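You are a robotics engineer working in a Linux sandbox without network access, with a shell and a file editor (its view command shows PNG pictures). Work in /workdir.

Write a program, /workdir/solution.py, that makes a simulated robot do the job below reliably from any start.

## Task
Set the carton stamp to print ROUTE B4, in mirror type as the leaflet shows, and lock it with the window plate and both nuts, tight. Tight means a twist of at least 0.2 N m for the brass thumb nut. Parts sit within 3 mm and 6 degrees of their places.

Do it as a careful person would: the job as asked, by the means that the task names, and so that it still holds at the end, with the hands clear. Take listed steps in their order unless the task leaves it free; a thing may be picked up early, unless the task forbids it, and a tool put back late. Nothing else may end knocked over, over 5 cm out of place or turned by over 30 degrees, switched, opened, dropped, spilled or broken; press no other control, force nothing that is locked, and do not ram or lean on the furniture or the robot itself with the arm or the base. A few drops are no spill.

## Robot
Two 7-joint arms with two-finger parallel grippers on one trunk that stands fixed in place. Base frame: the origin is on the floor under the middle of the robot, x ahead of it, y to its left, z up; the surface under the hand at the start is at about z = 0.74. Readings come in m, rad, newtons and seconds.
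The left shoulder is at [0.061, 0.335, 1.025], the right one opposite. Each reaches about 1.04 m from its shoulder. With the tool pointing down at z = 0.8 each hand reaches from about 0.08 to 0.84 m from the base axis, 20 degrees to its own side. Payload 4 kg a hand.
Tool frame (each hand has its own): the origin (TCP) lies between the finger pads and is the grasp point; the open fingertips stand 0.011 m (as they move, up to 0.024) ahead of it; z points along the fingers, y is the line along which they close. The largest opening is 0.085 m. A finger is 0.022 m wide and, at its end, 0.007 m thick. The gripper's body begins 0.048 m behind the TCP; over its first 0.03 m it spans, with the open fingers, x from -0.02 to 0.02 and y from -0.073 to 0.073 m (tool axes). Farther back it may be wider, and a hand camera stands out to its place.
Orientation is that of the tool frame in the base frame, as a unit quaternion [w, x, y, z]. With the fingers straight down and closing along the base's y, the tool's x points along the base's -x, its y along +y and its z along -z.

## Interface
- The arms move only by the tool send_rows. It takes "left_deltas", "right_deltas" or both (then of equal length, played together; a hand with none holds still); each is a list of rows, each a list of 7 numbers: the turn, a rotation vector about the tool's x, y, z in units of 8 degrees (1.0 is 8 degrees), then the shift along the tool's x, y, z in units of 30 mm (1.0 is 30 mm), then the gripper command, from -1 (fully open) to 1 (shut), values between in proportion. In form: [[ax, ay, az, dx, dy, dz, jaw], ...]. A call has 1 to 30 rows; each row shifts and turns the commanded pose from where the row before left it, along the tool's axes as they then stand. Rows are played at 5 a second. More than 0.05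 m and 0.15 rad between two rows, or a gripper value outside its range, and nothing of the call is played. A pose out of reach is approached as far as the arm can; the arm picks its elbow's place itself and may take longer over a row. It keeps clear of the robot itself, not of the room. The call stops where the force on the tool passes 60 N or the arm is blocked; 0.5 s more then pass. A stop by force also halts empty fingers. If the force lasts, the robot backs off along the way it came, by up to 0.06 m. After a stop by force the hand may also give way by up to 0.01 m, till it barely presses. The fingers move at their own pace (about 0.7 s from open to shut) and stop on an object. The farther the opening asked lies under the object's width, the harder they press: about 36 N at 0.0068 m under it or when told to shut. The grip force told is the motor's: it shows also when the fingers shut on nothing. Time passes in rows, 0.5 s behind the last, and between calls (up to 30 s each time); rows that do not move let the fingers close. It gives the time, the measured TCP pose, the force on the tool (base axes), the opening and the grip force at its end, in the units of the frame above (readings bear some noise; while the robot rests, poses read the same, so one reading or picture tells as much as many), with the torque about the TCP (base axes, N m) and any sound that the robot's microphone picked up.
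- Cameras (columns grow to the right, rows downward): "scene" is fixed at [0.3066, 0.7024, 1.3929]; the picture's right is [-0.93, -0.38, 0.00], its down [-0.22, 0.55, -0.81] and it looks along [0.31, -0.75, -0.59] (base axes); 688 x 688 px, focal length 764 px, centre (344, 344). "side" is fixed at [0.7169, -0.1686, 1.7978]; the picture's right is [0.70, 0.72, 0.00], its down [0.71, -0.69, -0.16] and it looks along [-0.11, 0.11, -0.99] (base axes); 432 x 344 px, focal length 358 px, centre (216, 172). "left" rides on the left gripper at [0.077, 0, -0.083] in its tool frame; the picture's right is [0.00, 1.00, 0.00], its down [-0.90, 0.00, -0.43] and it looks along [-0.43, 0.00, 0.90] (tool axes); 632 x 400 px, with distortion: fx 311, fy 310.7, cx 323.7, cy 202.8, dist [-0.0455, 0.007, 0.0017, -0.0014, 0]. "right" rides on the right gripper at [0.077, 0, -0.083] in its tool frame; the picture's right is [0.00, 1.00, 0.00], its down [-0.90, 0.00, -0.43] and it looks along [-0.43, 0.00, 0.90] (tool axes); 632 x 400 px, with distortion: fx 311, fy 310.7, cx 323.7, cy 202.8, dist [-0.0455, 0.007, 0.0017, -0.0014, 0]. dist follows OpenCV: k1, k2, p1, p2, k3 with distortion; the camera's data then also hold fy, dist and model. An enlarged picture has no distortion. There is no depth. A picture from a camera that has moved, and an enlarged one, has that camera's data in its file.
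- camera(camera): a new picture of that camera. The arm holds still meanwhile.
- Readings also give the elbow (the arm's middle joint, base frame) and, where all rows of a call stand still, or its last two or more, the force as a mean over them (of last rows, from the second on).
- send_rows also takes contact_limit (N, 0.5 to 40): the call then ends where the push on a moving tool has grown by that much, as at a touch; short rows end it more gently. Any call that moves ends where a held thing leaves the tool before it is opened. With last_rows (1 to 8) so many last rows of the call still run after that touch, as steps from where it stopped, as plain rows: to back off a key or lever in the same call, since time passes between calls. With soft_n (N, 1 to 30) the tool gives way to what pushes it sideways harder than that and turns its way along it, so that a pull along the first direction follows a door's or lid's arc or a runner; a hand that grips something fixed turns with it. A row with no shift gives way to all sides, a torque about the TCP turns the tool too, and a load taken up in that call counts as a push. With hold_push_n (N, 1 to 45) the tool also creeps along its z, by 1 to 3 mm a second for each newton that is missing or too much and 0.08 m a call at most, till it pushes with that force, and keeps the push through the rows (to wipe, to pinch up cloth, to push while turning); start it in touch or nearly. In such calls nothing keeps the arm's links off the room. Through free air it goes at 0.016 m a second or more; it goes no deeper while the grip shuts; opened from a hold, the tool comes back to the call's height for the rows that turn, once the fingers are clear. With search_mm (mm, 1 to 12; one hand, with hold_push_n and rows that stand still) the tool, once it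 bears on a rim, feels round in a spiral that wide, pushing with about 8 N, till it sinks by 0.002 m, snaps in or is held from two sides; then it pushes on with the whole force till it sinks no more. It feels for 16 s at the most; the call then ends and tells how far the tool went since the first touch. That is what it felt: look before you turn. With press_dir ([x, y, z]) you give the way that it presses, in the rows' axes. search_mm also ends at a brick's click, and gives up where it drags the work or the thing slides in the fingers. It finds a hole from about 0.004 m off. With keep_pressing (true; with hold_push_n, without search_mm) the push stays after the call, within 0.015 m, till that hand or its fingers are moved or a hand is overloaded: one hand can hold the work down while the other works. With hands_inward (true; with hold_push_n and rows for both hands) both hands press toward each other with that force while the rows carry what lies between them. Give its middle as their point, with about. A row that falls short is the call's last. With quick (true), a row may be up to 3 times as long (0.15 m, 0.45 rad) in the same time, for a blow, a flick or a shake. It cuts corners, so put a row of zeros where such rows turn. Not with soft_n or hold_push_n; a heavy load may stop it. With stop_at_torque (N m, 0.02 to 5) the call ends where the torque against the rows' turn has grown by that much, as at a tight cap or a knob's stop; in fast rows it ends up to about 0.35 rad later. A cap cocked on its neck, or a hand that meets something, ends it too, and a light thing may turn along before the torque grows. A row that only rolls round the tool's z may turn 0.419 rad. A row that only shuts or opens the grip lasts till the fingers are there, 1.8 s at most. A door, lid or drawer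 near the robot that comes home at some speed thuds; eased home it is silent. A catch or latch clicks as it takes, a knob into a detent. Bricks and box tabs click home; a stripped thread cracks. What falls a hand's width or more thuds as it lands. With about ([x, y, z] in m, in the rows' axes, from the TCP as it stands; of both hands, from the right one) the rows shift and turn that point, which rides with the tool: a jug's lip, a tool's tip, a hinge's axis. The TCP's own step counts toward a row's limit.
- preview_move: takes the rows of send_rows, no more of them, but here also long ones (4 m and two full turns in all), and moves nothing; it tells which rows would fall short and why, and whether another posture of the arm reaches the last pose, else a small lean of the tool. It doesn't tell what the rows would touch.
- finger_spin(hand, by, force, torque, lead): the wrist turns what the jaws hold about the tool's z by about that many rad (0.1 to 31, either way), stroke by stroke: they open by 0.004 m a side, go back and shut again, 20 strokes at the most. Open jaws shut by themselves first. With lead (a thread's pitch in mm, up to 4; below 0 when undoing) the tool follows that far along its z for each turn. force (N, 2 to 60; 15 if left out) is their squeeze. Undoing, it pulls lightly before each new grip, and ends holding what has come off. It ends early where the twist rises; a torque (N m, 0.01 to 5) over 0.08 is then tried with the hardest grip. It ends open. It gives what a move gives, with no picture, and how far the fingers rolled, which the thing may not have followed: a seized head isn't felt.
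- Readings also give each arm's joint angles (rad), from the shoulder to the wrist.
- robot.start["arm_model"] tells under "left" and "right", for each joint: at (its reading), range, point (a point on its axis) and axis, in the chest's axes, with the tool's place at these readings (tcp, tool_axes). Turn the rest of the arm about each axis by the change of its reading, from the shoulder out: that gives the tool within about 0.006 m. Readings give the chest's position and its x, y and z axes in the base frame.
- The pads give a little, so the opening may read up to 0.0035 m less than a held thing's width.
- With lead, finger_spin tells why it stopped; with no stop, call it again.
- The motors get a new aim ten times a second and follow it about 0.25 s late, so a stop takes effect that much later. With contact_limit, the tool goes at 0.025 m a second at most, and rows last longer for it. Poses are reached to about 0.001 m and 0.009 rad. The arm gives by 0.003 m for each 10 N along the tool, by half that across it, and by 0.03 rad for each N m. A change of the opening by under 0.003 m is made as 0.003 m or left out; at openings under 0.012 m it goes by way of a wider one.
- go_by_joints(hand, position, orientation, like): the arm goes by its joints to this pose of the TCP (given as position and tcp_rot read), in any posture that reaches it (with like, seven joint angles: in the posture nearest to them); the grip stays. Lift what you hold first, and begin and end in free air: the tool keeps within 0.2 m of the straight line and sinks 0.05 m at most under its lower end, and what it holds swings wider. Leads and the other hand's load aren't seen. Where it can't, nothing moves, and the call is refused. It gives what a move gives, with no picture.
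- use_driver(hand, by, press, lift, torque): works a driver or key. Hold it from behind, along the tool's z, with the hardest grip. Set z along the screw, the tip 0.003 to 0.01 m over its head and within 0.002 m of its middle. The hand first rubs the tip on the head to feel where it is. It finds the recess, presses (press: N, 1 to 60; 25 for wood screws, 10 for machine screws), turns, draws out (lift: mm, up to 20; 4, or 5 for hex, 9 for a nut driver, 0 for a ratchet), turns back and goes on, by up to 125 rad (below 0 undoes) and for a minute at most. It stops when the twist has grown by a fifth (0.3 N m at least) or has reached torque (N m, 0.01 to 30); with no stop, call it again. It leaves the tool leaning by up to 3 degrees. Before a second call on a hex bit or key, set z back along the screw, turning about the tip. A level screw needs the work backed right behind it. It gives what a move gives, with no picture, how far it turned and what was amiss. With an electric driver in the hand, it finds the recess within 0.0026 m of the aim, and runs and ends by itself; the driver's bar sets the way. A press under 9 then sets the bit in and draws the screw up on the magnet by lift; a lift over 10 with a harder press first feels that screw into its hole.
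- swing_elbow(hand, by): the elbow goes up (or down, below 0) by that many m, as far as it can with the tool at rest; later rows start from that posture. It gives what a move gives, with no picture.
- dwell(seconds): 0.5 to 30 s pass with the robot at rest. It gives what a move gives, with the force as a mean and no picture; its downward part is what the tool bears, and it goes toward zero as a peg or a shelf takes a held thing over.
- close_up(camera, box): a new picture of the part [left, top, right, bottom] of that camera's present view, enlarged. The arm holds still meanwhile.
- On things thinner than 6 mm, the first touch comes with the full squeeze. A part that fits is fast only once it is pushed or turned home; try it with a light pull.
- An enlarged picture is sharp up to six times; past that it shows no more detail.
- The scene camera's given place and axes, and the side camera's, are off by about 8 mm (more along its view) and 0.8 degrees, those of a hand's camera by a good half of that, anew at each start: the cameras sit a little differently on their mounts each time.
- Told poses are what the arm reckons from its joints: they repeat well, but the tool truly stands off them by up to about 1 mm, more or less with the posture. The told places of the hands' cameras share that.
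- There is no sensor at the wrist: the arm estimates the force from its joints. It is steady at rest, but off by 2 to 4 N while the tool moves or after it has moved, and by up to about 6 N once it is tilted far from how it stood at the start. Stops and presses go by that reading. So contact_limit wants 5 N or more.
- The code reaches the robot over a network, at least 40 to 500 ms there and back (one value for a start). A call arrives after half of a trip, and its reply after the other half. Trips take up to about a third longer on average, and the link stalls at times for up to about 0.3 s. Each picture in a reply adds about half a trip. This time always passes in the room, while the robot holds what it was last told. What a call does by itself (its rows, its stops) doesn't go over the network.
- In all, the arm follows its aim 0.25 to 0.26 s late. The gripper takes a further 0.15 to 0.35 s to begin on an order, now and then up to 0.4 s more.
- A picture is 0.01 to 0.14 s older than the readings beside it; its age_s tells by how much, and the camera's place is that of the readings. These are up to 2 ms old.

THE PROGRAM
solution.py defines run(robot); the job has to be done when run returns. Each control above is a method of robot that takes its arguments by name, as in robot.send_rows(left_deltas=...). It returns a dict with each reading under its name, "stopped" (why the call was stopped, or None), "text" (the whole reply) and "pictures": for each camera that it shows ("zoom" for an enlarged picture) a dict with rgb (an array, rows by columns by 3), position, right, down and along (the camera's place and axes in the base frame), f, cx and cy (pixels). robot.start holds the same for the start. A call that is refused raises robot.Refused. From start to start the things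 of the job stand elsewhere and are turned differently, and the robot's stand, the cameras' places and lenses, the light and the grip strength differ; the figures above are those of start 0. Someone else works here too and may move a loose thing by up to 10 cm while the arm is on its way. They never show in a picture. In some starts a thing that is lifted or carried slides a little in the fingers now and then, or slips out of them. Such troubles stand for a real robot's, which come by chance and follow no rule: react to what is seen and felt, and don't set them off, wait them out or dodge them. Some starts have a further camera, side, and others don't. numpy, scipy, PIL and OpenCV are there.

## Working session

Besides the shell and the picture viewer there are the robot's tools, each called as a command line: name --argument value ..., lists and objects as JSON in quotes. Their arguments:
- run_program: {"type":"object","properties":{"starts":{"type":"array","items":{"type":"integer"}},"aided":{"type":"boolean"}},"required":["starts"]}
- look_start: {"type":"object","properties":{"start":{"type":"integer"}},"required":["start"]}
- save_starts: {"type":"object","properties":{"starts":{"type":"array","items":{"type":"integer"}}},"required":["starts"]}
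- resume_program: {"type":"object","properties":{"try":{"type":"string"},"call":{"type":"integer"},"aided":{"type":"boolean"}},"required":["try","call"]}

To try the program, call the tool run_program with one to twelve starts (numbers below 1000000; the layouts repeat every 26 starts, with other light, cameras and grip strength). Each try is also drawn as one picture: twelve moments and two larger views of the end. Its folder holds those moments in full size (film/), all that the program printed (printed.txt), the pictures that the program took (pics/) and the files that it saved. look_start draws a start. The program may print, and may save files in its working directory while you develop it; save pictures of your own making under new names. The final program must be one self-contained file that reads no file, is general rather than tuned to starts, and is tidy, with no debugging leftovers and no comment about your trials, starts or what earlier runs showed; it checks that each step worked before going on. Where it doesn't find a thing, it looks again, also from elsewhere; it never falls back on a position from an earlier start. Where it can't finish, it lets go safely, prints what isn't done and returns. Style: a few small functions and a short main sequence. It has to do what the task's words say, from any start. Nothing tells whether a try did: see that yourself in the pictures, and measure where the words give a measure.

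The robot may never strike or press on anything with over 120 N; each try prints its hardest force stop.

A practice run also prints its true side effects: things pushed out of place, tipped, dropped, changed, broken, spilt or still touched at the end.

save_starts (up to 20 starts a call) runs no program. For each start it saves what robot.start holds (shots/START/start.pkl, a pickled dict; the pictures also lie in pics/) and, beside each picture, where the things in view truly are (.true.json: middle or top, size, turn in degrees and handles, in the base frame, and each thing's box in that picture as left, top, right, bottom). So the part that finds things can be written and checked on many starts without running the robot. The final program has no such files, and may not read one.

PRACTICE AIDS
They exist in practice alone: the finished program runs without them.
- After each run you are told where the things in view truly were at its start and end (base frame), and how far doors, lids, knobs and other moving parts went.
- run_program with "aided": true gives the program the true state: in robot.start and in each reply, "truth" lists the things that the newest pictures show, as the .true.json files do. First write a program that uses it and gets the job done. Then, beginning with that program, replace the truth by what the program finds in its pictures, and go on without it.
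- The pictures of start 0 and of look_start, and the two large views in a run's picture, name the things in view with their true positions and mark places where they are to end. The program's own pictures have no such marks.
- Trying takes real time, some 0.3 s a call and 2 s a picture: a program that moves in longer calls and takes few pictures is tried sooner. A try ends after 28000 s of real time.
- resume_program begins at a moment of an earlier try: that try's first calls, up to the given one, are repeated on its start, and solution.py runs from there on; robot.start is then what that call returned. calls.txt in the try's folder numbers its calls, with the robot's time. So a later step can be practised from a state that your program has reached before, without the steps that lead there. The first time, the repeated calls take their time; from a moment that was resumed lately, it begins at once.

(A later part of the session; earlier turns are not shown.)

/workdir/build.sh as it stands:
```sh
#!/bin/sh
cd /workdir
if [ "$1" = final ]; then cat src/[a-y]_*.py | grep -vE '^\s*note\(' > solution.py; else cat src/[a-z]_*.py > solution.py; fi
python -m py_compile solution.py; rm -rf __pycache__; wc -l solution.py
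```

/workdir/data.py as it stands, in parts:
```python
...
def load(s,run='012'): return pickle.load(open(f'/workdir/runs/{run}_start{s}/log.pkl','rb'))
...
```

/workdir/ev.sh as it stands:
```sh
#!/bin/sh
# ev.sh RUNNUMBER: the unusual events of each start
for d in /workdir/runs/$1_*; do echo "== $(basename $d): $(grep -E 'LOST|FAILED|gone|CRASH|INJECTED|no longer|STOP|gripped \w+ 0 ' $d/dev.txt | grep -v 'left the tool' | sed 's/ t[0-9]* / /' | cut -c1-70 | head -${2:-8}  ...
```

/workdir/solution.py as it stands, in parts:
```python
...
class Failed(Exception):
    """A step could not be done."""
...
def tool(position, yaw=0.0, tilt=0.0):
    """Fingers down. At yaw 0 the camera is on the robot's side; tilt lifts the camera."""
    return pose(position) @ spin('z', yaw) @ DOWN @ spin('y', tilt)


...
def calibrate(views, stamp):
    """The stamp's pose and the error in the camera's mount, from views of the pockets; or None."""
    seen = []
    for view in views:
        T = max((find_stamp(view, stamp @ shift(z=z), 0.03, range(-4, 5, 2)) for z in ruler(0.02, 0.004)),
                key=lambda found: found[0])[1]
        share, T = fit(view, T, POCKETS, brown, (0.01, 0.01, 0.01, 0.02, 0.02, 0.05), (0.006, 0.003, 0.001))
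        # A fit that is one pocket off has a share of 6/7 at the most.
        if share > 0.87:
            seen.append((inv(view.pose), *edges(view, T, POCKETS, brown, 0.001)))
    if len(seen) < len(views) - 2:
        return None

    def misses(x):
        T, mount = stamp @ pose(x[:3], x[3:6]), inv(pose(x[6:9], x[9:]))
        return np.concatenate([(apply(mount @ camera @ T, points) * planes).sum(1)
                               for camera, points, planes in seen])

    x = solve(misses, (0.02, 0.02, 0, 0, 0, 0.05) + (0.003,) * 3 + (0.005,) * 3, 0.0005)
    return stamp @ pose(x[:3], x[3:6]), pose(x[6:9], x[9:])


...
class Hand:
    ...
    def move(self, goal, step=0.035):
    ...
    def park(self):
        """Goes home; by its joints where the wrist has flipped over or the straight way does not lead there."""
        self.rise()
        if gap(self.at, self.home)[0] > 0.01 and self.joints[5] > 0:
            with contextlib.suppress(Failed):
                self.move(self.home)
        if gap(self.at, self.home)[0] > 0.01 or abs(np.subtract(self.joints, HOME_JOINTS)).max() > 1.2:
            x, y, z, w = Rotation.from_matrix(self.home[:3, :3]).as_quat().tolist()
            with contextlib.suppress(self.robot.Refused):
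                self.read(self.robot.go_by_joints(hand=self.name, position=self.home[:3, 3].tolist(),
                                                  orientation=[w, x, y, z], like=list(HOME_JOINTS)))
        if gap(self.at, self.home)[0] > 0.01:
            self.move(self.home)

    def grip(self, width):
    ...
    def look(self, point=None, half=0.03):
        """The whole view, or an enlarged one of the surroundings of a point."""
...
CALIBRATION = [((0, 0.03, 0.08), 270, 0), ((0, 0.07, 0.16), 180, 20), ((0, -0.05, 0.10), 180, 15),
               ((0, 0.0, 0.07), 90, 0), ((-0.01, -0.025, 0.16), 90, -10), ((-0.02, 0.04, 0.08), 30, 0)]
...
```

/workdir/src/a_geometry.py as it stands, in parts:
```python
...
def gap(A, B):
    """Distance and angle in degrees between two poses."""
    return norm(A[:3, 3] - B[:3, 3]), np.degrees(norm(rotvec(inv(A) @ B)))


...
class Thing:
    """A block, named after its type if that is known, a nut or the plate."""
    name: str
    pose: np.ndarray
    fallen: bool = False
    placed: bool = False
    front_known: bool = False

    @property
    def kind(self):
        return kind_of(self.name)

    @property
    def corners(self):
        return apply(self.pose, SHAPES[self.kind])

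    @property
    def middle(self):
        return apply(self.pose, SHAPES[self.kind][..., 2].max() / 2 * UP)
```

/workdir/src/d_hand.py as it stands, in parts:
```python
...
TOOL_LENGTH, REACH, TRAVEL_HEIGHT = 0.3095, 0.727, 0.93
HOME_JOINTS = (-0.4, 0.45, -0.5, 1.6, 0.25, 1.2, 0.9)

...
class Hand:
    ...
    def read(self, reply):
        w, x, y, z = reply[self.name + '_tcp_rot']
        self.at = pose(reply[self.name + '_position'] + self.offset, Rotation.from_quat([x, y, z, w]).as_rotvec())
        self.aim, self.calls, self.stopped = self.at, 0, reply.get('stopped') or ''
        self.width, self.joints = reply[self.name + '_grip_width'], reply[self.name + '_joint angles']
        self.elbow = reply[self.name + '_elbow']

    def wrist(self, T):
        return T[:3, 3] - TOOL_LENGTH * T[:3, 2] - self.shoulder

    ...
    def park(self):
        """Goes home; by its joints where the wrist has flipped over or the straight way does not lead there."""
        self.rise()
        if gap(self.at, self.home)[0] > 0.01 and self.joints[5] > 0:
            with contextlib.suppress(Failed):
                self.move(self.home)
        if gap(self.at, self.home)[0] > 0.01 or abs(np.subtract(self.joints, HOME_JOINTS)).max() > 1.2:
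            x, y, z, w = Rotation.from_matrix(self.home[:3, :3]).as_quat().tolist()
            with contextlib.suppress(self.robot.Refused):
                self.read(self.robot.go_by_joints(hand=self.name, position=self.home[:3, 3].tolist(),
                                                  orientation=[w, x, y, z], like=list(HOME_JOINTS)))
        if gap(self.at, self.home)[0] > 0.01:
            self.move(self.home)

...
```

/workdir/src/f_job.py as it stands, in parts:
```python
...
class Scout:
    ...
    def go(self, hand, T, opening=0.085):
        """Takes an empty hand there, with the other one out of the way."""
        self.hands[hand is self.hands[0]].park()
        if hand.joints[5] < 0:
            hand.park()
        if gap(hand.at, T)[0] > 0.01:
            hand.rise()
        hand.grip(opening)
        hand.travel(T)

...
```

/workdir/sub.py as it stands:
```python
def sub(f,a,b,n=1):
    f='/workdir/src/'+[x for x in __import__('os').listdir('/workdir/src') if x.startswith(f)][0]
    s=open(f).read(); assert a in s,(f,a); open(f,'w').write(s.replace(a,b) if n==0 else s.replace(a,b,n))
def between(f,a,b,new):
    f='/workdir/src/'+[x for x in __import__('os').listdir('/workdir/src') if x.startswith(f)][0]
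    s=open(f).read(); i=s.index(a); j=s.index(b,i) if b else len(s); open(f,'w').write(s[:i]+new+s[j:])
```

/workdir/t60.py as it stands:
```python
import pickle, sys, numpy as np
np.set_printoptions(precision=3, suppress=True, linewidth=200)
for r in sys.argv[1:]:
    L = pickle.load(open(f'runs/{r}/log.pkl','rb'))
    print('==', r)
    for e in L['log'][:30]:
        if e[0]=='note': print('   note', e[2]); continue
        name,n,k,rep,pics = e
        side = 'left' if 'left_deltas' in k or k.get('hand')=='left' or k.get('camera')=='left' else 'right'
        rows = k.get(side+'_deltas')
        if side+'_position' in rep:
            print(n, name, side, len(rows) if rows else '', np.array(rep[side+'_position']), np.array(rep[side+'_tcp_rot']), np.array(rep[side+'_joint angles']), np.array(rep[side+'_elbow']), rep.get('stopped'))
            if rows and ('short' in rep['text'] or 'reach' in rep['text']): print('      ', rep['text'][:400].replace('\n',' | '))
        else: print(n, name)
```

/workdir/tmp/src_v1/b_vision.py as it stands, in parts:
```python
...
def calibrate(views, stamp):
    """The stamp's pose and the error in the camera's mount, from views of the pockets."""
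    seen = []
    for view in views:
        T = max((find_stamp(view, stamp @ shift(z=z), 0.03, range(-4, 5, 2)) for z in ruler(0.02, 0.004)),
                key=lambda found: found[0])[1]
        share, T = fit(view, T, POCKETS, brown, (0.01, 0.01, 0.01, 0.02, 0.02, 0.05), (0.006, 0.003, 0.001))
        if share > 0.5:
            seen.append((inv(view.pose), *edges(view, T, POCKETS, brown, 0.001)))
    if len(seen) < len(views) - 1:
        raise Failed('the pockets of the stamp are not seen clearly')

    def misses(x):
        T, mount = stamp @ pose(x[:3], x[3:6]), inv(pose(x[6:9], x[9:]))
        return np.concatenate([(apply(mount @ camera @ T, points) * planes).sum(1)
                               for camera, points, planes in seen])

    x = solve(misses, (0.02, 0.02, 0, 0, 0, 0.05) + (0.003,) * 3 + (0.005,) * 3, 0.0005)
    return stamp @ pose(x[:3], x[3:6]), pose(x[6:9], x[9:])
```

```bash
cd /workdir && cat sub.py && python - <<'EOF'
from sub import *
import re
def rep(path, old, new):
    s = open(path).read(); assert s.count(old) == 1, (path, old, s.count(old)); open(path,'w').write(s.replace(old, new))
rep('src/d_hand.py', '''    def wrist(self, T):
''', '''    @property
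    def flipped(self):
        """Whether the shoulder or the wrist is bent over backward, which leaves other joints near their ends."""
        return min(self.joints[1], self.joints[5]) < 0

    def wrist(self, T):
''')
rep('src/d_hand.py', '''by its joints where the wrist has flipped over or the straight way does not lead there."""''', '''by its joints where the arm is flipped or the straight way does not lead there."""''')
rep('src/d_hand.py', '''> 0.01 and self.joints[5] > 0:''', '''> 0.01 and not self.flipped:''')
rep('src/d_hand.py', '''        if gap(self.at, self.home)[0] > 0.01 or abs(np.subtract(self.joints, HOME_JOINTS)).max() > 1.2:
''', '''        if self.flipped or gap(self.at, self.home)[0] > 0.01 or abs(self.joints - HOME_JOINTS).max() > 1.2:
''')
rep('src/d_hand.py', '''HOME_JOINTS = (-0.4, 0.45, -0.5, 1.6, 0.25, 1.2, 0.9)''', '''HOME_JOINTS = np.array([-0.4, 0.45, -0.5, 1.6, 0.25, 1.2, 0.9])''')
rep('src/d_hand.py', '''like=list(HOME_JOINTS)''', '''like=HOME_JOINTS.tolist()''')
rep('src/f_job.py', '''        if hand.joints[5] < 0:
''', '''        if hand.flipped:
''')
EOF
grep -n "def measure_stamp" -A 16 src/f_job.py
python - <<'EOF'
import pickle, glob, numpy as np
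np.set_printoptions(precision=2, suppress=True, linewidth=200)
for n in (11,19,5000,5008):
    s = pickle.load(open(f'/workdir/shots/{n}/start.pkl','rb')); print(n, s['left_elbow'], s['right_elbow'])
# postures at home
H={'left':[], 'right':[]}
for f in sorted(glob.glob('/workdir/runs/03*/log.pkl')):
    L = pickle.load(open(f,'rb'))
    for e in L['log']:
        if e[0]=='go_by_joints':
            h=e[2]['hand']; print(f[14:-8], e[1], h, np.array(e[3][h+'_joint angles']), np.array(e[3][h+'_elbow']))
EOF
```

```text
def sub(f,a,b,n=1):
    f='/workdir/src/'+[x for x in __import__('os').listdir('/workdir/src') if x.startswith(f)][0]
    s=open(f).read(); assert a in s,(f,a); open(f,'w').write(s.replace(a,b) if n==0 else s.replace(a,b,n))
def between(f,a,b,new):
    f='/workdir/src/'+[x for x in __import__('os').listdir('/workdir/src') if x.startswith(f)][0]
    s=open(f).read(); i=s.index(a); j=s.index(b,i) if b else len(s); open(f,'w').write(s[:i]+new+s[j:])
42:    def measure_stamp(self, hand):
43-        """Each arm measures the stamp for itself, and on it the mount of its camera."""
44-        for _, view in self.overviews([hand], SURVEY, FURTHER_SURVEY):
45-            score, stamp = find_stamp(view, shift(0.65, 0, STAMP_TOP) @ spin('z', -90), 0.3, range(-40, 41, 4))
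46-            if score > 0.7:
47-                hand.white, views = hand.white * np.median(view.rgb.reshape(-1, 3), 0), []
48-                for offset, yaw, tilt in CALIBRATION:
49-                    hand.move(tool(stamp[:3, 3] + np.multiply(offset, (1, hand.side, 1)), yaw * hand.side, tilt))
50-                    views.append(hand.look(stamp[:3, 3], 0.11))
51-                if measured := calibrate(views, stamp):
52-                    hand.stamp, hand.correction = measured
53-                    return hand.stamp
54-        raise Failed('the stamp is not in sight')
55-
56-    def get_ready(self):
57-        bench = self.bench
58-        for hand in self.hands:
11 [0.2201, 0.4937, 1.3781] [0.2029, -0.307, 1.4201]
19 [0.2038, 0.2899, 1.4179] [0.1781, -0.503, 1.39]
5000 [0.214, 0.5011, 1.3771] [0.1999, -0.3461, 1.421]
5008 [0.21, 0.5308, 1.3631] [0.2141, -0.2741, 1.4129]
037_start4013 297 left [-0.86  0.33 -0.9   1.83  0.28  1.12  1.43] [0.14 0.43 1.43]
```

save_starts --starts '[6000,6001,6002,6003,6004,6005,6006,6007,6008,6009,6010,6011,6012,6013,6014,6015,6016,6017,6018,6019]'

```text
shots/6000: start.pkl, pics/000_scene.true.json, pics/000_right.true.json, pics/000_left.true.json, pics/000_side.true.json
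shots/6001: start.pkl, pics/000_scene.true.json, pics/000_right.true.json, pics/000_left.true.json, pics/000_side.true.json
shots/6002: start.pkl, pics/000_scene.true.json, pics/000_right.true.json, pics/000_left.true.json, pics/000_side.true.json
shots/6003: start.pkl, pics/000_scene.true.json, pics/000_right.true.json, pics/000_left.true.json, pics/000_side.true.json
shots/6004: start.pkl, pics/000_scene.true.json, pics/000_right.true.json, pics/000_left.true.json, pics/000_side.true.json
shots/6005: start.pkl, pics/000_scene.true.json, pics/000_right.true.json, pics/000_left.true.json, pics/000_side.true.json
shots/6006: start.pkl, pics/000_scene.true.json, pics/000_right.true.json, pics/000_left.true.json, pics/000_side.true.json
shots/6007: start.pkl, pics/000_scene.true.json, pics/000_right.true.json, pics/000_left.true.json, pics/000_side.true.json
shots/6008: start.pkl, pics/000_scene.true.json, pics/000_right.true.json, pics/000_left.true.json, pics/000_side.true.json
shots/6009: start.pkl, pics/000_scene.true.json, pics/000_right.true.json, pics/000_left.true.json, pics/000_side.true.json
shots/6010: start.pkl, pics/000_scene.true.json, pics/000_right.true.json, pics/000_left.true.json, pics/000_side.true.json
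shots/6011: start.pkl, pics/000_scene.true.json, pics/000_right.true.json, pics/000_left.true.json, pics/000_side.true.json
shots/6012: start.pkl, pics/000_scene.true.json, pics/000_right.true.json, pics/000_left.true.json, pics/000_side.true.json
shots/6013: start.pkl, pics/000_scene.true.json, pics/000_right.true.json, pics/000_left.true.json, pics/000_side.true.json
shots/6014: start.pkl, pics/000_scene.true.json, pics/000_right.true.json, pics/000_left.true.json, pics/000_side.true.json
shots/6015: start.pkl, pics/000_scene.true.json, pics/000_right.true.json, pics/000_left.true.json, pics/000_side.true.json
shots/6016: start.pkl, pics/000_scene.true.json, pics/000_right.true.json, pics/000_left.true.json, pics/000_side.true.json
shots/6017: start.pkl, pics/000_scene.true.json, pics/000_right.true.json, pics/000_left.true.json, pics/000_side.true.json
shots/6018: start.pkl, pics/000_scene.true.json, pics/000_right.true.json, pics/000_left.true.json, pics/000_side.true.json
shots/6019: start.pkl, pics/000_scene.true.json, pics/000_right.true.json, pics/000_left.true.json, pics/000_side.true.json
```

save_starts --starts '[6020,6021,6022,6023,6024,6025,6026,6027,6028,6029,6030,6031,6032,6033,6034,6035,6036,6037,6038,6039]'

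```text
shots/6020: start.pkl, pics/000_scene.true.json, pics/000_right.true.json, pics/000_left.true.json, pics/000_side.true.json
shots/6021: start.pkl, pics/000_scene.true.json, pics/000_right.true.json, pics/000_left.true.json, pics/000_side.true.json
shots/6022: start.pkl, pics/000_scene.true.json, pics/000_right.true.json, pics/000_left.true.json, pics/000_side.true.json
shots/6023: start.pkl, pics/000_scene.true.json, pics/000_right.true.json, pics/000_left.true.json, pics/000_side.true.json
shots/6024: start.pkl, pics/000_scene.true.json, pics/000_right.true.json, pics/000_left.true.json, pics/000_side.true.json
shots/6025: start.pkl, pics/000_scene.true.json, pics/000_right.true.json, pics/000_left.true.json, pics/000_side.true.json
shots/6026: start.pkl, pics/000_scene.true.json, pics/000_right.true.json, pics/000_left.true.json, pics/000_side.true.json
shots/6027: start.pkl, pics/000_scene.true.json, pics/000_right.true.json, pics/000_left.true.json, pics/000_side.true.json
shots/6028: start.pkl, pics/000_scene.true.json, pics/000_right.true.json, pics/000_left.true.json, pics/000_side.true.json
shots/6029: start.pkl, pics/000_scene.true.json, pics/000_right.true.json, pics/000_left.true.json, pics/000_side.true.json
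shots/6030: start.pkl, pics/000_scene.true.json, pics/000_right.true.json, pics/000_left.true.json, pics/000_side.true.json
shots/6031: start.pkl, pics/000_scene.true.json, pics/000_right.true.json, pics/000_left.true.json, pics/000_side.true.json
shots/6032: start.pkl, pics/000_scene.true.json, pics/000_right.true.json, pics/000_left.true.json, pics/000_side.true.json
shots/6033: start.pkl, pics/000_scene.true.json, pics/000_right.true.json, pics/000_left.true.json, pics/000_side.true.json
shots/6034: start.pkl, pics/000_scene.true.json, pics/000_right.true.json, pics/000_left.true.json, pics/000_side.true.json
shots/6035: start.pkl, pics/000_scene.true.json, pics/000_right.true.json, pics/000_left.true.json, pics/000_side.true.json
shots/6036: start.pkl, pics/000_scene.true.json, pics/000_right.true.json, pics/000_left.true.json, pics/000_side.true.json
shots/6037: start.pkl, pics/000_scene.true.json, pics/000_right.true.json, pics/000_left.true.json, pics/000_side.true.json
shots/6038: start.pkl, pics/000_scene.true.json, pics/000_right.true.json, pics/000_left.true.json, pics/000_side.true.json
shots/6039: start.pkl, pics/000_scene.true.json, pics/000_right.true.json, pics/000_left.true.json, pics/000_side.true.json
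```

save_starts --starts '[6040,6041,6042,6043,6044,6045,6046,6047,6048,6049,6050,6051,6052,6053,6054,6055,6056,6057,6058,6059]'

```text
shots/6040: start.pkl, pics/000_scene.true.json, pics/000_right.true.json, pics/000_left.true.json, pics/000_side.true.json
shots/6041: start.pkl, pics/000_scene.true.json, pics/000_right.true.json, pics/000_left.true.json, pics/000_side.true.json
shots/6042: start.pkl, pics/000_scene.true.json, pics/000_right.true.json, pics/000_left.true.json, pics/000_side.true.json
shots/6043: start.pkl, pics/000_scene.true.json, pics/000_right.true.json, pics/000_left.true.json, pics/000_side.true.json
shots/6044: start.pkl, pics/000_scene.true.json, pics/000_right.true.json, pics/000_left.true.json, pics/000_side.true.json
shots/6045: start.pkl, pics/000_scene.true.json, pics/000_right.true.json, pics/000_left.true.json, pics/000_side.true.json
shots/6046: start.pkl, pics/000_scene.true.json, pics/000_right.true.json, pics/000_left.true.json, pics/000_side.true.json
shots/6047: start.pkl, pics/000_scene.true.json, pics/000_right.true.json, pics/000_left.true.json, pics/000_side.true.json
shots/6048: start.pkl, pics/000_scene.true.json, pics/000_right.true.json, pics/000_left.true.json, pics/000_side.true.json
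shots/6049: start.pkl, pics/000_scene.true.json, pics/000_right.true.json, pics/000_left.true.json, pics/000_side.true.json
shots/6050: start.pkl, pics/000_scene.true.json, pics/000_right.true.json, pics/000_left.true.json, pics/000_side.true.json
shots/6051: start.pkl, pics/000_scene.true.json, pics/000_right.true.json, pics/000_left.true.json, pics/000_side.true.json
shots/6052: start.pkl, pics/000_scene.true.json, pics/000_right.true.json, pics/000_left.true.json, pics/000_side.true.json
shots/6053: start.pkl, pics/000_scene.true.json, pics/000_right.true.json, pics/000_left.true.json, pics/000_side.true.json
shots/6054: start.pkl, pics/000_scene.true.json, pics/000_right.true.json, pics/000_left.true.json, pics/000_side.true.json
shots/6055: start.pkl, pics/000_scene.true.json, pics/000_right.true.json, pics/000_left.true.json, pics/000_side.true.json
shots/6056: start.pkl, pics/000_scene.true.json, pics/000_right.true.json, pics/000_left.true.json, pics/000_side.true.json
shots/6057: start.pkl, pics/000_scene.true.json, pics/000_right.true.json, pics/000_left.true.json, pics/000_side.true.json
shots/6058: start.pkl, pics/000_scene.true.json, pics/000_right.true.json, pics/000_left.true.json, pics/000_side.true.json
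shots/6059: start.pkl, pics/000_scene.true.json, pics/000_right.true.json, pics/000_left.true.json, pics/000_side.true.json
```

```bash
cd /workdir && grep -n "flipped" src/*.py && python - <<'EOF'
import pickle, glob, json, numpy as np
np.set_printoptions(precision=2, suppress=True, linewidth=200)
A=[]
for f in sorted(glob.glob('shots/*/start.pkl'), key=lambda f:int(f.split('/')[1])):
    s = pickle.load(open(f,'rb')); n=int(f.split('/')[1])
    st=None
    for c in glob.glob(f'shots/{n}/pics/*.true.json'):
        t=json.load(open(c)); t = t if isinstance(t,list) else t.get('things', t)
        for o in t:
            if isinstance(o,dict) and 'stamp' in str(o.get('name','')): st=o.get('middle')
    l,r=np.array(s['left_joint angles']),np.array(s['right_joint angles'])
    A.append(np.r_[s['left_position'], s['right_position'], s['chest position'], s['left_grip_width'], s['right_grip_width']])
    if l[1]<0.1 or r[1]<0.1 or abs(l[2])>1.55 or abs(r[2])>1.58: print(f'{n:6d} {n%26:2d}', st, l, r, np.array(s['right_elbow']), list(s['pictures']))
A=np.array(A); print(len(A)); print(A.min(0)); print(A.max(0))
EOF
```

```text
src/d_hand.py:53:    def flipped(self):
src/d_hand.py:157:        """Goes home; by its joints where the arm is flipped or the straight way does not lead there."""
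src/d_hand.py:159:        if gap(self.at, self.home)[0] > 0.01 and not self.flipped:
src/d_hand.py:162:        if self.flipped or gap(self.at, self.home)[0] > 0.01 or abs(self.joints - HOME_JOINTS).max() > 1.2:
src/f_job.py:19:        if hand.flipped:
    11 11 None [ 2.3  -0.59  1.3   1.57  0.57  1.72  2.18] [ 0.2   0.36 -0.46  1.37  0.16  1.45  2.48] [ 0.2  -0.31  1.42] ['scene', 'right', 'left', 'side']
    15 15 None [-0.14  0.33 -0.81  1.4   0.23  1.51  2.48] [-0.85  0.4  -1.59  1.51  0.4   1.63  2.43] [ 0.16 -0.46  1.42] ['scene', 'right', 'left', 'side']
    19 19 None [ 0.31  0.37 -0.33  1.37  0.12  1.42  2.5 ] [ 2.12 -0.54  1.24  1.62  0.51  1.7   2.28] [ 0.18 -0.5   1.39] ['scene', 'right', 'left', 'side']
  5000  8 None [ 2.26 -0.59  1.28  1.61  0.57  1.7   2.19] [-0.06  0.35 -0.73  1.5   0.24  1.38  2.46] [ 0.2  -0.35  1.42] ['scene', 'right', 'left', 'side']
  5008 16 None [ 2.18 -0.65  1.1   1.58  0.59  1.84  2.15] [ 0.38  0.4  -0.31  1.25  0.12  1.51  2.46] [ 0.21 -0.27  1.41] ['scene', 'right', 'left', 'side']
  6018 12 None [-0.12  0.07 -0.4   1.51  0.03  1.56  2.86] [ 0.13  0.31 -0.52  1.26  0.15  1.61  2.53] [ 0.19 -0.32  1.43] ['scene', 'right', 'left', 'side']
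  6034  2 None [ 2.22 -0.53  1.33  1.62  0.52  1.65  2.26] [ 0.58  0.29 -0.19  1.55  0.06  1.31  2.36] [ 0.16 -0.27  1.43] ['scene', 'right', 'left', 'side']
  6043 11 None [ 2.27 -0.68  1.17  1.61  0.63  1.78  2.09] [-0.02  0.31 -0.68  1.33  0.19  1.57  2.51] [ 0.19 -0.34  1.43] ['scene', 'right', 'left', 'side']
112
[ 0.36  0.06  1.04  0.37 -0.31  1.03 -0.   -0.    1.02  0.09  0.09]
[ 0.52  0.33  1.14  0.52 -0.05  1.14  0.    0.    1.02  0.09  0.09]
```

```bash
cd /workdir && python - <<'EOF'
from sub import *
between('f', "                for offset, yaw, tilt in CALIBRATION:", "    def get_ready", '''                with contextlib.suppress(Failed):
                    for offset, yaw, tilt in CALIBRATION:
                        hand.move(tool(stamp[:3, 3] + np.multiply(offset, (1, hand.side, 1)), yaw * hand.side, tilt))
                        views.append(hand.look(stamp[:3, 3], 0.11))
                    hand.stamp, hand.correction = calibrate(views, stamp)
                    return hand.stamp
                hand.park()
        raise Failed('the stamp cannot be made out')

''')
sub('b', '''from views of the pockets; or None."""''', '''from views of the pockets."""''')
sub('b', '''    if len(seen) < len(views) - 2:
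        return None
''', '''    if len(seen) < len(views) - 2:
        raise Failed('too few views show the pockets')
''')
EOF
./build.sh && grep -n "def measure_stamp" -A 16 solution.py && awk 'length>120' src/[a-f]*.py | grep -v 'note(' | head
```

```text
1487 solution.py
1037:    def measure_stamp(self, hand):
1038-        """Each arm measures the stamp for itself, and on it the mount of its camera."""
1039-        for _, view in self.overviews([hand], SURVEY, FURTHER_SURVEY):
1040-            score, stamp = find_stamp(view, shift(0.65, 0, STAMP_TOP) @ spin('z', -90), 0.3, range(-40, 41, 4))
1041-            if score > 0.7:
1042-                hand.white, views = hand.white * np.median(view.rgb.reshape(-1, 3), 0), []
1043-                with contextlib.suppress(Failed):
1044-                    for offset, yaw, tilt in CALIBRATION:
1045-                        hand.move(tool(stamp[:3, 3] + np.multiply(offset, (1, hand.side, 1)), yaw * hand.side, tilt))
1046-                        views.append(hand.look(stamp[:3, 3], 0.11))
1047-                    hand.stamp, hand.correction = calibrate(views, stamp)
1048-                    return hand.stamp
1049-                hand.park()
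1050-        raise Failed('the stamp cannot be made out')
1051-
1052-    def get_ready(self):
1053-        bench = self.bench
```

run_program --starts '[19,5000,5008,6034,6043,11]' --aided true

```text
start 19: the program ran to its end; ended at 1887 s after 531 calls; force stops 0; side effects: none; picture: runs/045_start19/film.png
truly, at the start (base frame, m): letter r block middle [0.664, 0.343, 0.758], turned -71.0 degrees; letter o block middle [0.491, -0.092, 0.758], turned -122.0 degrees; letter u block middle [0.741, -0.304, 0.758], turned -27.0 degrees; letter t block middle [0.573, 0.039, 0.758], turned -169.0 degrees; letter e block middle [0.754, -0.223, 0.758], turned -32.0 degrees; letter b block middle [0.816, 0.32, 0.758], turned 98.0 degrees; figure four block middle [0.523, -0.247, 0.758], turned 123.0 degrees; window plate middle [0.794, 0.025, 0.757], turned -89.0 degrees; brass thumb nut middle [0.563, -0.088, 0.746], turned 60.0 degrees; brass thumb nut middle [0.505, 0.144, 0.746], turned -88.0 degrees; carton stamp middle [0.665, 0.02, 0.795], turned -90.0 degrees; figure two block middle [0.675, 0.22, 0.758], turned -96.0 degrees; figure seven block middle [0.635, -0.24, 0.758], turned -95.0 degrees; letter a block middle [0.755, 0.22, 0.758], turned -88.0 degrees
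truly, at the end (base frame, m): letter r block middle [0.664, -0.043, 0.832], turned -91.0 degrees; letter o block middle [0.665, -0.022, 0.832], turned -90.0 degrees; letter u block middle [0.664, -0.001, 0.832], turned -90.0 degrees; letter t block middle [0.665, 0.019, 0.832], turned -90.0 degrees; letter e block middle [0.665, 0.041, 0.832], turned -90.0 degrees; letter b block middle [0.665, 0.061, 0.832], turned -90.0 degrees; figure four block middle [0.665, 0.082, 0.832], turned -90.0 degrees; window plate middle [0.664, 0.019, 0.829], turned -90.0 degrees; brass thumb nut middle [0.665, -0.092, 0.838], turned 142.0 degrees; brass thumb nut middle [0.665, 0.132, 0.838], turned 173.0 degrees; black thumb nut middle [0.575, 0.532, 0.746], turned 90.0 degrees; figure seven block middle [0.635, -0.24, 0.758], turned -95.0 degrees; black thumb nut middle [0.575, 0.59, 0.746], turned 90.0 degrees; black thumb nut middle [0.633, 0.532, 0.746], turned 90.0 degrees; black thumb nut middle [0.633, 0.59, 0.746], turned 90.0 degrees; figure two block middle [0.675, 0.22, 0.758], turned -96.0 degrees
Stopped: the nuts do not come tight with the plate level. Not done: tightening the nuts, tidying up.

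start 5000: the program ran to its end; ended at 1169 s after 365 calls; force stops 0; side effects: none; picture: runs/045_start5000/film.png
truly, at the start (base frame, m): letter r block middle [0.782, 0.312, 0.758], turned -11.0 degrees; letter o block middle [0.542, 0.093, 0.758], turned -65.0 degrees; letter u block middle [0.584, 0.049, 0.758], turned 79.0 degrees; letter t block middle [0.672, 0.342, 0.758], turned 127.0 degrees; letter e block middle [0.72, -0.131, 0.758], turned -154.0 degrees; letter b block middle [0.583, 0.346, 0.758], turned -103.0 degrees; figure four block middle [0.559, -0.128, 0.758], turned -143.0 degrees; window plate middle [0.795, 0.07, 0.757], turned -90.0 degrees; brass thumb nut middle [0.556, 0.16, 0.746], turned -154.0 degrees; brass thumb nut middle [0.422, 0.016, 0.746], turned 65.0 degrees; figure seven block middle [0.635, -0.19, 0.758], turned -95.0 degrees; carton stamp middle [0.665, 0.07, 0.795], turned -90.0 degrees
truly, at the end (base frame, m): letter r block middle [0.664, 0.007, 0.832], turned -90.0 degrees; letter o block middle [0.664, 0.029, 0.832], turned -90.0 degrees; letter u block middle [0.665, 0.049, 0.832], turned -89.0 degrees; letter t block middle [0.665, 0.07, 0.832], turned -90.0 degrees; letter e block middle [0.665, 0.091, 0.832], turned -90.0 degrees; letter b block middle [0.665, 0.112, 0.832], turned -90.0 degrees; figure four block middle [0.665, 0.133, 0.832], turned -90.0 degrees; window plate middle [0.665, 0.07, 0.829], turned -91.0 degrees; brass thumb nut middle [0.665, -0.042, 0.838], turned -157.0 degrees; brass thumb nut middle [0.666, 0.182, 0.838], turned 28.0 degrees; black thumb nut middle [0.575, 0.582, 0.746], turned 90.0 degrees; figure two block middle [0.675, 0.27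, 0.758], turned -96.0 degrees; figure seven block middle [0.635, -0.19, 0.758], turned -95.0 degrees; black thumb nut middle [0.633, 0.582, 0.746], turned 90.0 degrees; black thumb nut middle [0.575, 0.64, 0.746], turned 90.0 degrees; arch beam middle [0.697, 0.553, 0.748], turned -90.0 degrees
The stamp is set to ROUTE B4 and locked.

start 5008: the program ran to its end; ended at 1106 s after 357 calls; force stops 0; side effects: none; picture: runs/045_start5008/film.png
truly, at the start (base frame, m): letter r block middle [0.622, 0.305, 0.758], turned -110.0 degrees; letter o block middle [0.53, -0.024, 0.758], turned 8.0 degrees; letter u block middle [0.481, -0.054, 0.758], turned 123.0 degrees; letter t block middle [0.764, 0.408, 0.758], turned 90.0 degrees; letter e block middle [0.74, 0.049, 0.758], turned 161.0 degrees; letter b block middle [0.602, 0.357, 0.758], turned -135.0 degrees; figure four block middle [0.524, -0.18, 0.758], turned -121.0 degrees; window plate middle [0.795, 0.07, 0.757], turned -90.0 degrees; brass thumb nut middle [0.702, 0.38, 0.746], turned -127.0 degrees; brass thumb nut middle [0.471, 0.041, 0.746], turned -171.0 degrees; carton stamp middle [0.665, 0.07, 0.795], turned -90.0 degrees; figure seven block middle [0.635, -0.19, 0.758], turned -95.0 degrees
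truly, at the end (base frame, m): letter r block middle [0.664, 0.007, 0.832], turned -91.0 degrees; letter o block middle [0.665, 0.028, 0.832], turned -90.0 degrees; letter u block middle [0.665, 0.049, 0.832], turned -90.0 degrees; letter t block middle [0.665, 0.07, 0.832], turned -90.0 degrees; letter e block middle [0.665, 0.091, 0.832], turned -90.0 degrees; letter b block middle [0.665, 0.112, 0.832], turned -90.0 degrees; figure four block middle [0.665, 0.132, 0.832], turned -90.0 degrees; window plate middle [0.664, 0.07, 0.829], turned -90.0 degrees; brass thumb nut middle [0.666, 0.182, 0.838], turned -113.0 degrees; brass thumb nut middle [0.665, -0.042, 0.838], turned -136.0 degrees; black thumb nut middle [0.575, 0.582, 0.746], turned 90.0 degrees; figure two block middle [0.675, 0.27, 0.758], turned -96.0 degrees; black thumb nut middle [0.633, 0.582, 0.746], turned 90.0 degrees; figure seven block middle [0.635, -0.19, 0.758], turned -95.0 degrees; black thumb nut middle [0.575, 0.64, 0.746], turned 90.0 degrees; arch beam middle [0.697, 0.553, 0.748], turned -90.0 degrees
The stamp is set to ROUTE B4 and locked.

start 6034: the program ran to its end; ended at 1253 s after 391 calls; force stops 0; side effects: none; picture: runs/045_start6034/film.png
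truly, at the start (base frame, m): letter r block middle [0.779, 0.323, 0.758], turned 157.0 degrees; letter o block middle [0.775, -0.179, 0.758], turned 78.0 degrees; letter u block middle [0.533, 0.05, 0.758], turned 156.0 degrees; letter t block middle [0.45, 0.063, 0.758], turned 97.0 degrees; letter e block middle [0.587, 0.074, 0.758], turned -14.0 degrees; letter b block middle [0.715, 0.339, 0.758], turned -127.0 degrees; figure four block middle [0.744, 0.106, 0.758], turned -14.0 degrees; window plate middle [0.795, 0.07, 0.757], turned -90.0 degrees; brass thumb nut middle [0.735, 0.228, 0.746], turned -80.0 degrees; brass thumb nut middle [0.72, -0.19, 0.746], turned 39.0 degrees; carton stamp middle [0.665, 0.07, 0.795], turned -90.0 degrees; figure seven block middle [0.635, -0.19, 0.758], turned -95.0 degrees
truly, at the end (base frame, m): letter r block middle [0.664, 0.006, 0.832], turned -91.0 degrees; letter o block middle [0.665, 0.028, 0.832], turned -90.0 degrees; letter u block middle [0.665, 0.048, 0.832], turned -89.0 degrees; letter t block middle [0.665, 0.069, 0.832], turned -90.0 degrees; letter e block middle [0.665, 0.09, 0.832], turned -89.0 degrees; letter b block middle [0.665, 0.111, 0.832], turned -91.0 degrees; figure four block middle [0.665, 0.132, 0.832], turned -90.0 degrees; window plate middle [0.665, 0.069, 0.829], turned -90.0 degrees; brass thumb nut middle [0.666, 0.182, 0.838], turned -28.0 degrees; brass thumb nut middle [0.664, -0.042, 0.838], turned -54.0 degrees; black thumb nut middle [0.575, 0.582, 0.746], turned 90.0 degrees; figure two block middle [0.675, 0.27, 0.758], turned -96.0 degrees; figure seven block middle [0.635, -0.19, 0.758], turned -95.0 degrees; black thumb nut middle [0.633, 0.582, 0.746], turned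 90.0 degrees; black thumb nut middle [0.575, 0.64, 0.746], turned 90.0 degrees; arch beam middle [0.697, 0.553, 0.748], turned -90.0 degrees
The stamp is set to ROUTE B4 and locked.

start 6043: the program ran to its end; ended at 1149 s after 360 calls; force stops 0; side effects: none; picture: runs/045_start6043/film.png
truly, at the start (base frame, m): letter r block middle [0.456, 0.191, 0.758], turned -15.0 degrees; letter o block middle [0.664, -0.092, 0.758], turned -72.0 degrees; letter u block middle [0.439, 0.084, 0.758], turned -19.0 degrees; letter t block middle [0.732, 0.199, 0.758], turned -171.0 degrees; letter e block middle [0.879, -0.168, 0.758], turned 31.0 degrees; letter b block middle [0.676, 0.377, 0.758], turned -131.0 degrees; figure four block middle [0.545, 0.164, 0.758], turned -121.0 degrees; window plate middle [0.8, 0.114, 0.757], turned -90.0 degrees; brass thumb nut middle [0.578, 0.048, 0.746], turned 5.0 degrees; brass thumb nut middle [0.581, 0.274, 0.746], turned -66.0 degrees; figure seven block middle [0.635, -0.14, 0.758], turned -95.0 degrees; carton stamp middle [0.665, 0.12, 0.795], turned -90.0 degrees
truly, at the end (base frame, m): letter r block middle [0.664, 0.056, 0.832], turned -90.0 degrees; letter o block middle [0.664, 0.077, 0.832], turned -90.0 degrees; letter u block middle [0.665, 0.099, 0.832], turned -89.0 degrees; letter t block middle [0.664, 0.119, 0.832], turned -90.0 degrees; letter e block middle [0.664, 0.141, 0.832], turned -90.0 degrees; letter b block middle [0.664, 0.162, 0.832], turned -90.0 degrees; figure four block middle [0.664, 0.182, 0.832], turned -90.0 degrees; window plate middle [0.664, 0.119, 0.829], turned -90.0 degrees; brass thumb nut middle [0.664, 0.008, 0.838], turned -6.0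 degrees; brass thumb nut middle [0.665, 0.232, 0.838], turned 61.0 degrees; figure two block middle [0.675, 0.32, 0.758], turned -96.0 degrees; black thumb nut middle [0.575, 0.632, 0.746], turned 90.0 degrees; black thumb nut middle [0.633, 0.632, 0.746], turned 90.0 degrees; figure seven block middle [0.635, -0.14, 0.758], turned -95.0 degrees; carton stamp middle [0.665, 0.12, 0.795], turned -90.0 degrees; letter a block middle [0.755, 0.32, 0.758], turned -88.0 degrees
The stamp is set to ROUTE B4 and locked.

start 11: the program ran to its end; ended at 1437 s after 443 calls; force stops 0; side effects: none; picture: runs/045_start11/film.png
truly, at the start (base frame, m): letter r block middle [0.456, 0.191, 0.758], turned -15.0 degrees; letter o block middle [0.664, -0.092, 0.758], turned -72.0 degrees; letter u block middle [0.439, 0.084, 0.758], turned -19.0 degrees; letter t block middle [0.732, 0.199, 0.758], turned -171.0 degrees; letter e block middle [0.879, -0.168, 0.758], turned 31.0 degrees; letter b block middle [0.676, 0.377, 0.758], turned -131.0 degrees; figure four block middle [0.545, 0.164, 0.758], turned -121.0 degrees; window plate middle [0.8, 0.114, 0.757], turned -90.0 degrees; brass thumb nut middle [0.578, 0.048, 0.746], turned 5.0 degrees; brass thumb nut middle [0.581, 0.274, 0.746], turned -66.0 degrees; figure seven block middle [0.635, -0.14, 0.758], turned -95.0 degrees; carton stamp middle [0.665, 0.12, 0.795], turned -90.0 degrees
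truly, at the end (base frame, m): letter r block middle [0.665, 0.058, 0.832], turned -90.0 degrees; letter o block middle [0.665, 0.079, 0.832], turned -91.0 degrees; letter u block middle [0.664, 0.099, 0.832], turned -90.0 degrees; letter t block middle [0.664, 0.12, 0.832], turned -90.0 degrees; letter e block middle [0.664, 0.142, 0.832], turned -90.0 degrees; letter b block middle [0.664, 0.162, 0.832], turned -90.0 degrees; figure four block middle [0.664, 0.184, 0.832], turned -90.0 degrees; window plate middle [0.664, 0.12, 0.829], turned -90.0 degrees; brass thumb nut middle [0.665, 0.008, 0.838], turned -1.0 degrees; brass thumb nut middle [0.664, 0.232, 0.838], turned -151.0 degrees; figure two block middle [0.675, 0.32, 0.758], turned -96.0 degrees; black thumb nut middle [0.575, 0.632, 0.746], turned 90.0 degrees; black thumb nut middle [0.633, 0.632, 0.746], turned 90.0 degrees; figure seven block middle [0.635, -0.14, 0.758], turned -95.0 degrees; carton stamp middle [0.665, 0.12, 0.795], turned -90.0 degrees; letter a block middle [0.755, 0.32, 0.758], turned -88.0 degrees
The stamp is set to ROUTE B4 and locked.
```

```bash
cd /workdir && ls runs | tail -32 | tr '\n' ' '; echo; ./ev.sh 045; grep -nE "spin|height|LOST|FAILED|gripped nut" runs/045_start19/dev.txt | cut -c1-150 | tail -50; python t60.py 045_start19 | head -4
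```

```text
033_start4023 034_start4023 035_start4025 036_start4013 036_start4023 036_start4025 037_start2990 037_start4013 037_start4020 038_start4002 038_start4013 038_start4020 039_start5000 039_start5001 039_start5002 039_start5003 039_start5004 039_start5005 039_start5006 039_start5007 039_start5008 039_start5009 039_start5010 039_start5011 040_start5000 040_start5008 045_start11 045_start19 045_start5000 045_start5008 045_start6034 045_start6043 
== 045_start11: #171 LOST E [ 0.513 -0.042  0.93 ];
== 045_start19: #191 LOST B [ 0.51  -0.006  0.93 ];
== 045_start5000: 
== 045_start5008: 
== 045_start6034: #118 LOST U [0.536 0.049 0.881];
== 045_start6043: 
41:#191 t382 LOST B [ 0.51  -0.006  0.93 ]
63:#290 t636 height -0.6758
67:#301 t655 gripped nut 0.0244 [ 0.  -0.2 -0.5]
69:#306 t720 spin 12.5 0.06 12.5  0.0372 63.01
70:#314 t791 spin 12.5 0.06 12.5  0.036 57.31
71:#322 t868 spin 12.5 0.06 12.5  0.036 57.11
72:#330 t916 spin 12.5 0.06 4.276 the twist at the wrist rose to the torque asked for 0.0364 59.51
73:#336 t928 height -2.004
74:#341 t964 spin -5.5 1 -5.498  0.0388 61.31
78:#353 t986 gripped nut 0.0252 [ 0.  -0.4 -0.8]
80:#358 t1060 spin 12.5 0.06 12.5  0.0372 64.67
81:#364 t1131 spin 12.5 0.06 12.22  0.036 58.27
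82:#370 t1211 spin 12.5 0.06 11.43 the twist at the wrist rose to the torque asked for 0.0392 58.77
83:#376 t1224 height -2.347
84:#384 t1242 height -0.6038
85:#390 t1256 height -2.247
86:#395 t1324 spin -12.5 1 -12.5  0.038 62.97
87:#404 t1365 spin 12.5 0.06 2.513 the twist at the wrist rose to the torque asked for 0.0392 60.21
88:#411 t1381 height -1.304
89:#416 t1417 spin -5.5 1 -5.498  0.0384 61.11
90:#424 t1493 spin 12.5 0.06 12.22  0.036 58.97
91:#430 t1523 spin 12.5 0.06 1.204 the twist at the wrist rose to the torque asked for 0.0388 60.17
92:#436 t1537 height -2.547
93:#441 t1575 spin 7 0.35 2.985 the twist at the wrist rose to the torque asked for 0.0392 59.47
94:#449 t1613 spin 7 0.35 2.635 the twist at the wrist rose to the torque asked for 0.038 61.61
95:#458 t1646 spin 7 0.35 0.017 the twist at the wrist rose to the torque asked for 0.0364 60.07
96:#466 t1693 spin 7 0.35 3.159 the twist at the wrist rose to the torque asked for 0.0372 60.21
97:#474 t1711 height -2.547
98:#481 t1727 height -0.9038
99:#488 t1754 spin 7 0.35 0.017 the twist at the wrist rose to the torque asked for 0.0364 59.57
100:#496 t1784 spin 7 0.35 0.017 the twist at the wrist rose to the torque asked for 0.0364 60.01
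101:#504 t1812 spin 7 0.35 0.017 the twist at the wrist rose to the torque asked for 0.036 60.87
102:#512 t1843 spin 7 0.35 0.035 the twist at the wrist rose to the torque asked for 0.0364 60.51
103:#520 t1861 height -2.547
104:#527 t1877 height -0.8038
== 045_start19
1 go_by_joints right  [ 0.42 -0.39  0.98] [-0.001  0.708  0.706 -0.001] [-0.864  0.333 -0.902  1.824  0.288  1.126  1.429] [ 0.141 -0.436  1.424] None
2 send_rows left 30 [0.671 0.17  1.06 ] [ 0.001  0.977 -0.001  0.215] [ 0.545  0.496  0.386  1.272 -0.098  0.979 -0.202] [0.236 0.23  1.394] None
3 send_rows left 1 [0.67  0.171 1.06 ] [0.    0.976 0.002 0.218] [ 0.552  0.492  0.389  1.286 -0.093  0.967 -0.211] [0.234 0.23  1.395] None
```

```bash
cd /workdir && cat > t62.py <<'EOF'
import pickle, sys, glob, numpy as np
np.set_printoptions(precision=2, suppress=True, linewidth=200)
rows=[]
for f in sorted(glob.glob('runs/0[234]*/log.pkl')):
    if f[5:8] < '023': continue
    L = pickle.load(open(f,'rb'))
    hs=[]; last=None; touch=None
    for e in L['log']:
        if e[0]=='send_rows':
            side='left' if 'left_deltas' in e[2] else 'right'
            if 'contact_limit' in e[2]: touch=(side[0], e[3][side+'_position'], e[3][side+'_ft_force'][2])
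        if e[0]=='note' and e[2][0]=='height': hs.append((touch[0], touch[1][0], touch[1][1], e[2][1], touch[2]))
    if len(hs)<3: continue
    st=L['cal']['left'][2]
    a=[h for h in hs if h[2]<st[1,3]-0.08]; b=[h for h in hs if h[2]>st[1,3]+0.08]
    if not a or not b: continue
    print(f[5:-8].replace('start',''), 'y%.2f'%st[1,3], 'plate', hs[0][0], '%.1f'%hs[0][3], '|', a[-1][0], ' '.join('%.1f'%h[3] for h in a), '|', b[-1][0], ' '.join('%.1f'%h[3] for h in b), '| d %.1f'%(a[-1][3]-b[-1][3]), 'F %.0f %.0f'%(a[-1][4], b[-1][4]))
EOF
python t62.py
```

```text
023_104 y-0.03 plate l -0.8 | r -0.8 | l -0.9 | d 0.1 F 1 -0
023_110 y-0.08 plate r -0.8 | r -0.8 | r -1.1 | d 0.3 F 0 6
023_111 y-0.03 plate r -0.2 | r -0.9 -0.4 -0.7 | l -0.3 -0.5 -0.7 | d -0.0 F 6 4
023_112 y0.07 plate l -1.0 | r -0.9 | l -1.4 | d 0.5 F 2 6
023_114 y0.02 plate r -0.9 | r -1.5 | l -1.3 | d -0.2 F 5 3
023_116 y0.02 plate r 7.0 | r -0.4 | l -0.6 | d 0.2 F 2 2
023_117 y0.02 plate r -0.9 | r -0.9 | l -0.7 | d -0.3 F 2 1
023_118 y-0.03 plate l -0.6 | r -1.0 -0.5 | l -0.9 -1.4 | d 0.8 F 4 6
023_119 y0.02 plate r -0.9 | r -1.0 | l -1.0 | d -0.0 F 3 6
023_120 y0.07 plate l -0.8 | r -0.7 | l -1.2 | d 0.5 F 9 4
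026_110 y-0.08 plate r -0.7 | r -1.6 -1.0 | r -0.8 -1.0 | d 0.0 F 1 7
027_106 y0.07 plate l -1.5 | r -3.5 -2.6 | l -1.6 -1.8 | d -0.9 F 3 7
027_118 y-0.03 plate l 6.1 | r -2.0 -1.1 | l -0.7 -1.1 | d 0.0 F 8 7
028_2003 y0.07 plate l -0.5 | r -3.0 -1.9 | l -0.5 -0.8 | d -1.1 F -1 3
028_2005 y-0.08 plate r -0.7 | r -2.1 -0.8 | l -0.4 -0.6 | d -0.3 F 2 1
028_2007 y0.02 plate r -1.4 | r -2.8 -1.7 | l -0.1 -0.6 | d -1.1 F 5 2
028_2013 y0.12 plate l -0.1 | l -1.5 -0.7 | l -0.2 -0.4 | d -0.3 F 1 1
028_2019 y0.07 plate l -0.7 | r -2.4 -1.0 | l -0.8 -1.0 | d 0.1 F 4 4
028_2021 y0.02 plate r -0.9 | r -2.1 -1.3 | l -0.7 -1.2 | d -0.1 F 3 6
028_2023 y-0.08 plate r -0.4 | r -2.0 -0.9 | l -0.6 -1.0 | d 0.2 F 2 7
028_2024 y0.02 plate r 6.8 | r -1.6 -0.9 | l -1.4 -1.7 | d 0.8 F 8 1
028_2025 y-0.03 plate l 0.1 | r -1.9 -0.9 | l 0.3 -0.3 | d -0.6 F 6 7
029_2990 y-0.03 plate l -1.3 | r -2.0 -1.1 | l -1.6 -1.8 | d 0.6 F 6 8
029_2991 y0.07 plate l -0.3 | r -2.2 -1.2 | l -0.5 -0.8 | d -0.4 F 7 5
029_2994 y0.07 plate l -0.9 | r -1.8 -0.7 | l -1.0 -1.3 | d 0.6 F 6 2
029_2997 y-0.03 plate r -0.1 | r -1.8 -0.5 | l -0.5 -0.9 | d 0.4 F 1 6
029_3000 y0.02 plate r -1.0 | r -2.2 -1.3 | l -0.7 -1.1 | d -0.2 F 7 6
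029_3001 y0.12 plate l -0.3 | l -1.8 -0.5 | l -0.5 -0.7 | d 0.2 F 3 1
029_3002 y0.02 plate r 0.2 | r -1.0 0.2 | l -0.2 -0.3 | d 0.4 F 1 2
029_3004 y-0.03 plate l -0.2 | r -2.1 -1.2 | l -0.5 -0.8 | d -0.3 F 6 2
029_3007 y0.07 plate l -1.4 | r -1.9 -1.0 | l -1.5 -1.9 | d 0.9 F 2 7
029_3010 y0.12 plate l -0.3 | l -1.4 -0.4 | l -0.6 -0.6 | d 0.2 F 7 2
029_3012 y0.02 plate r -0.3 | r -1.4 -0.5 | l -0.5 -0.8 | d 0.3 F 7 9
029_3014 y0.02 plate r -1.3 | r -2.7 -1.5 | l -0.6 -0.9 | d -0.6 F 4 5
036_4013 y-0.08 plate r -0.7 | r 1.6 2.0 1.6 1.6 | l -2.1 -2.4 -2.3 -2.1 | d 3.7 F 2 8
037_2990 y-0.03 plate l -1.2 | r 1.2 1.6 -1.8 -1.1 | l -2.2 -2.1 -1.3 -1.6 | d 0.4 F 1 7
037_4013 y-0.08 plate r -0.7 | r 4.2 2.8 2.7 2.6 2.5 2.7 2.8 2.6 2.7 2.8 2.7 2.7 | l -2.4 -2.4 | d 5.1 F 2 7
037_4020 y0.07 plate l -1.6 | r 1.5 1.8 -1.3 -0.9 | l -2.5 -2.3 -1.8 -2.0 | d 1.1 F 0 6
038_4013 y-0.08 plate r -0.6 | r 1.6 2.9 -1.2 -0.6 | l -2.3 -2.3 -1.6 -1.8 | d 1.2 F 2 1
038_4020 y0.07 plate l -1.2 | l 0.6 1.9 -2.1 -1.4 | l -2.0 -2.2 -1.6 -2.1 | d 0.7 F 6 6
045_11 y0.12 plate l -1.1 | l -2.6 -1.4 -1.5 | l -1.4 -1.5 -1.8 | d 0.3 F 2 3
045_19 y0.02 plate r -0.7 | r -2.0 -0.6 -1.3 -0.9 -0.8 | l -2.3 -2.2 -2.5 -2.5 -2.5 | d 1.7 F 2 5
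045_5000 y0.07 plate l -0.9 | r -1.7 -0.6 -0.8 | l -0.8 -0.8 -1.1 | d 0.3 F 6 1
045_5008 y0.07 plate l -0.4 | r -1.9 -0.9 -0.9 | l -0.8 -0.8 -1.1 | d 0.1 F 1 2
045_6034 y0.07 plate l -0.7 | r -1.6 -0.7 -1.0 | l -0.6 -0.6 -1.0 | d -0.0 F 6 1
045_6043 y0.12 plate l -0.8 | l -2.1 -0.9 -0.8 | l -0.9 -1.0 -1.1 | d 0.3 F 1 1
```

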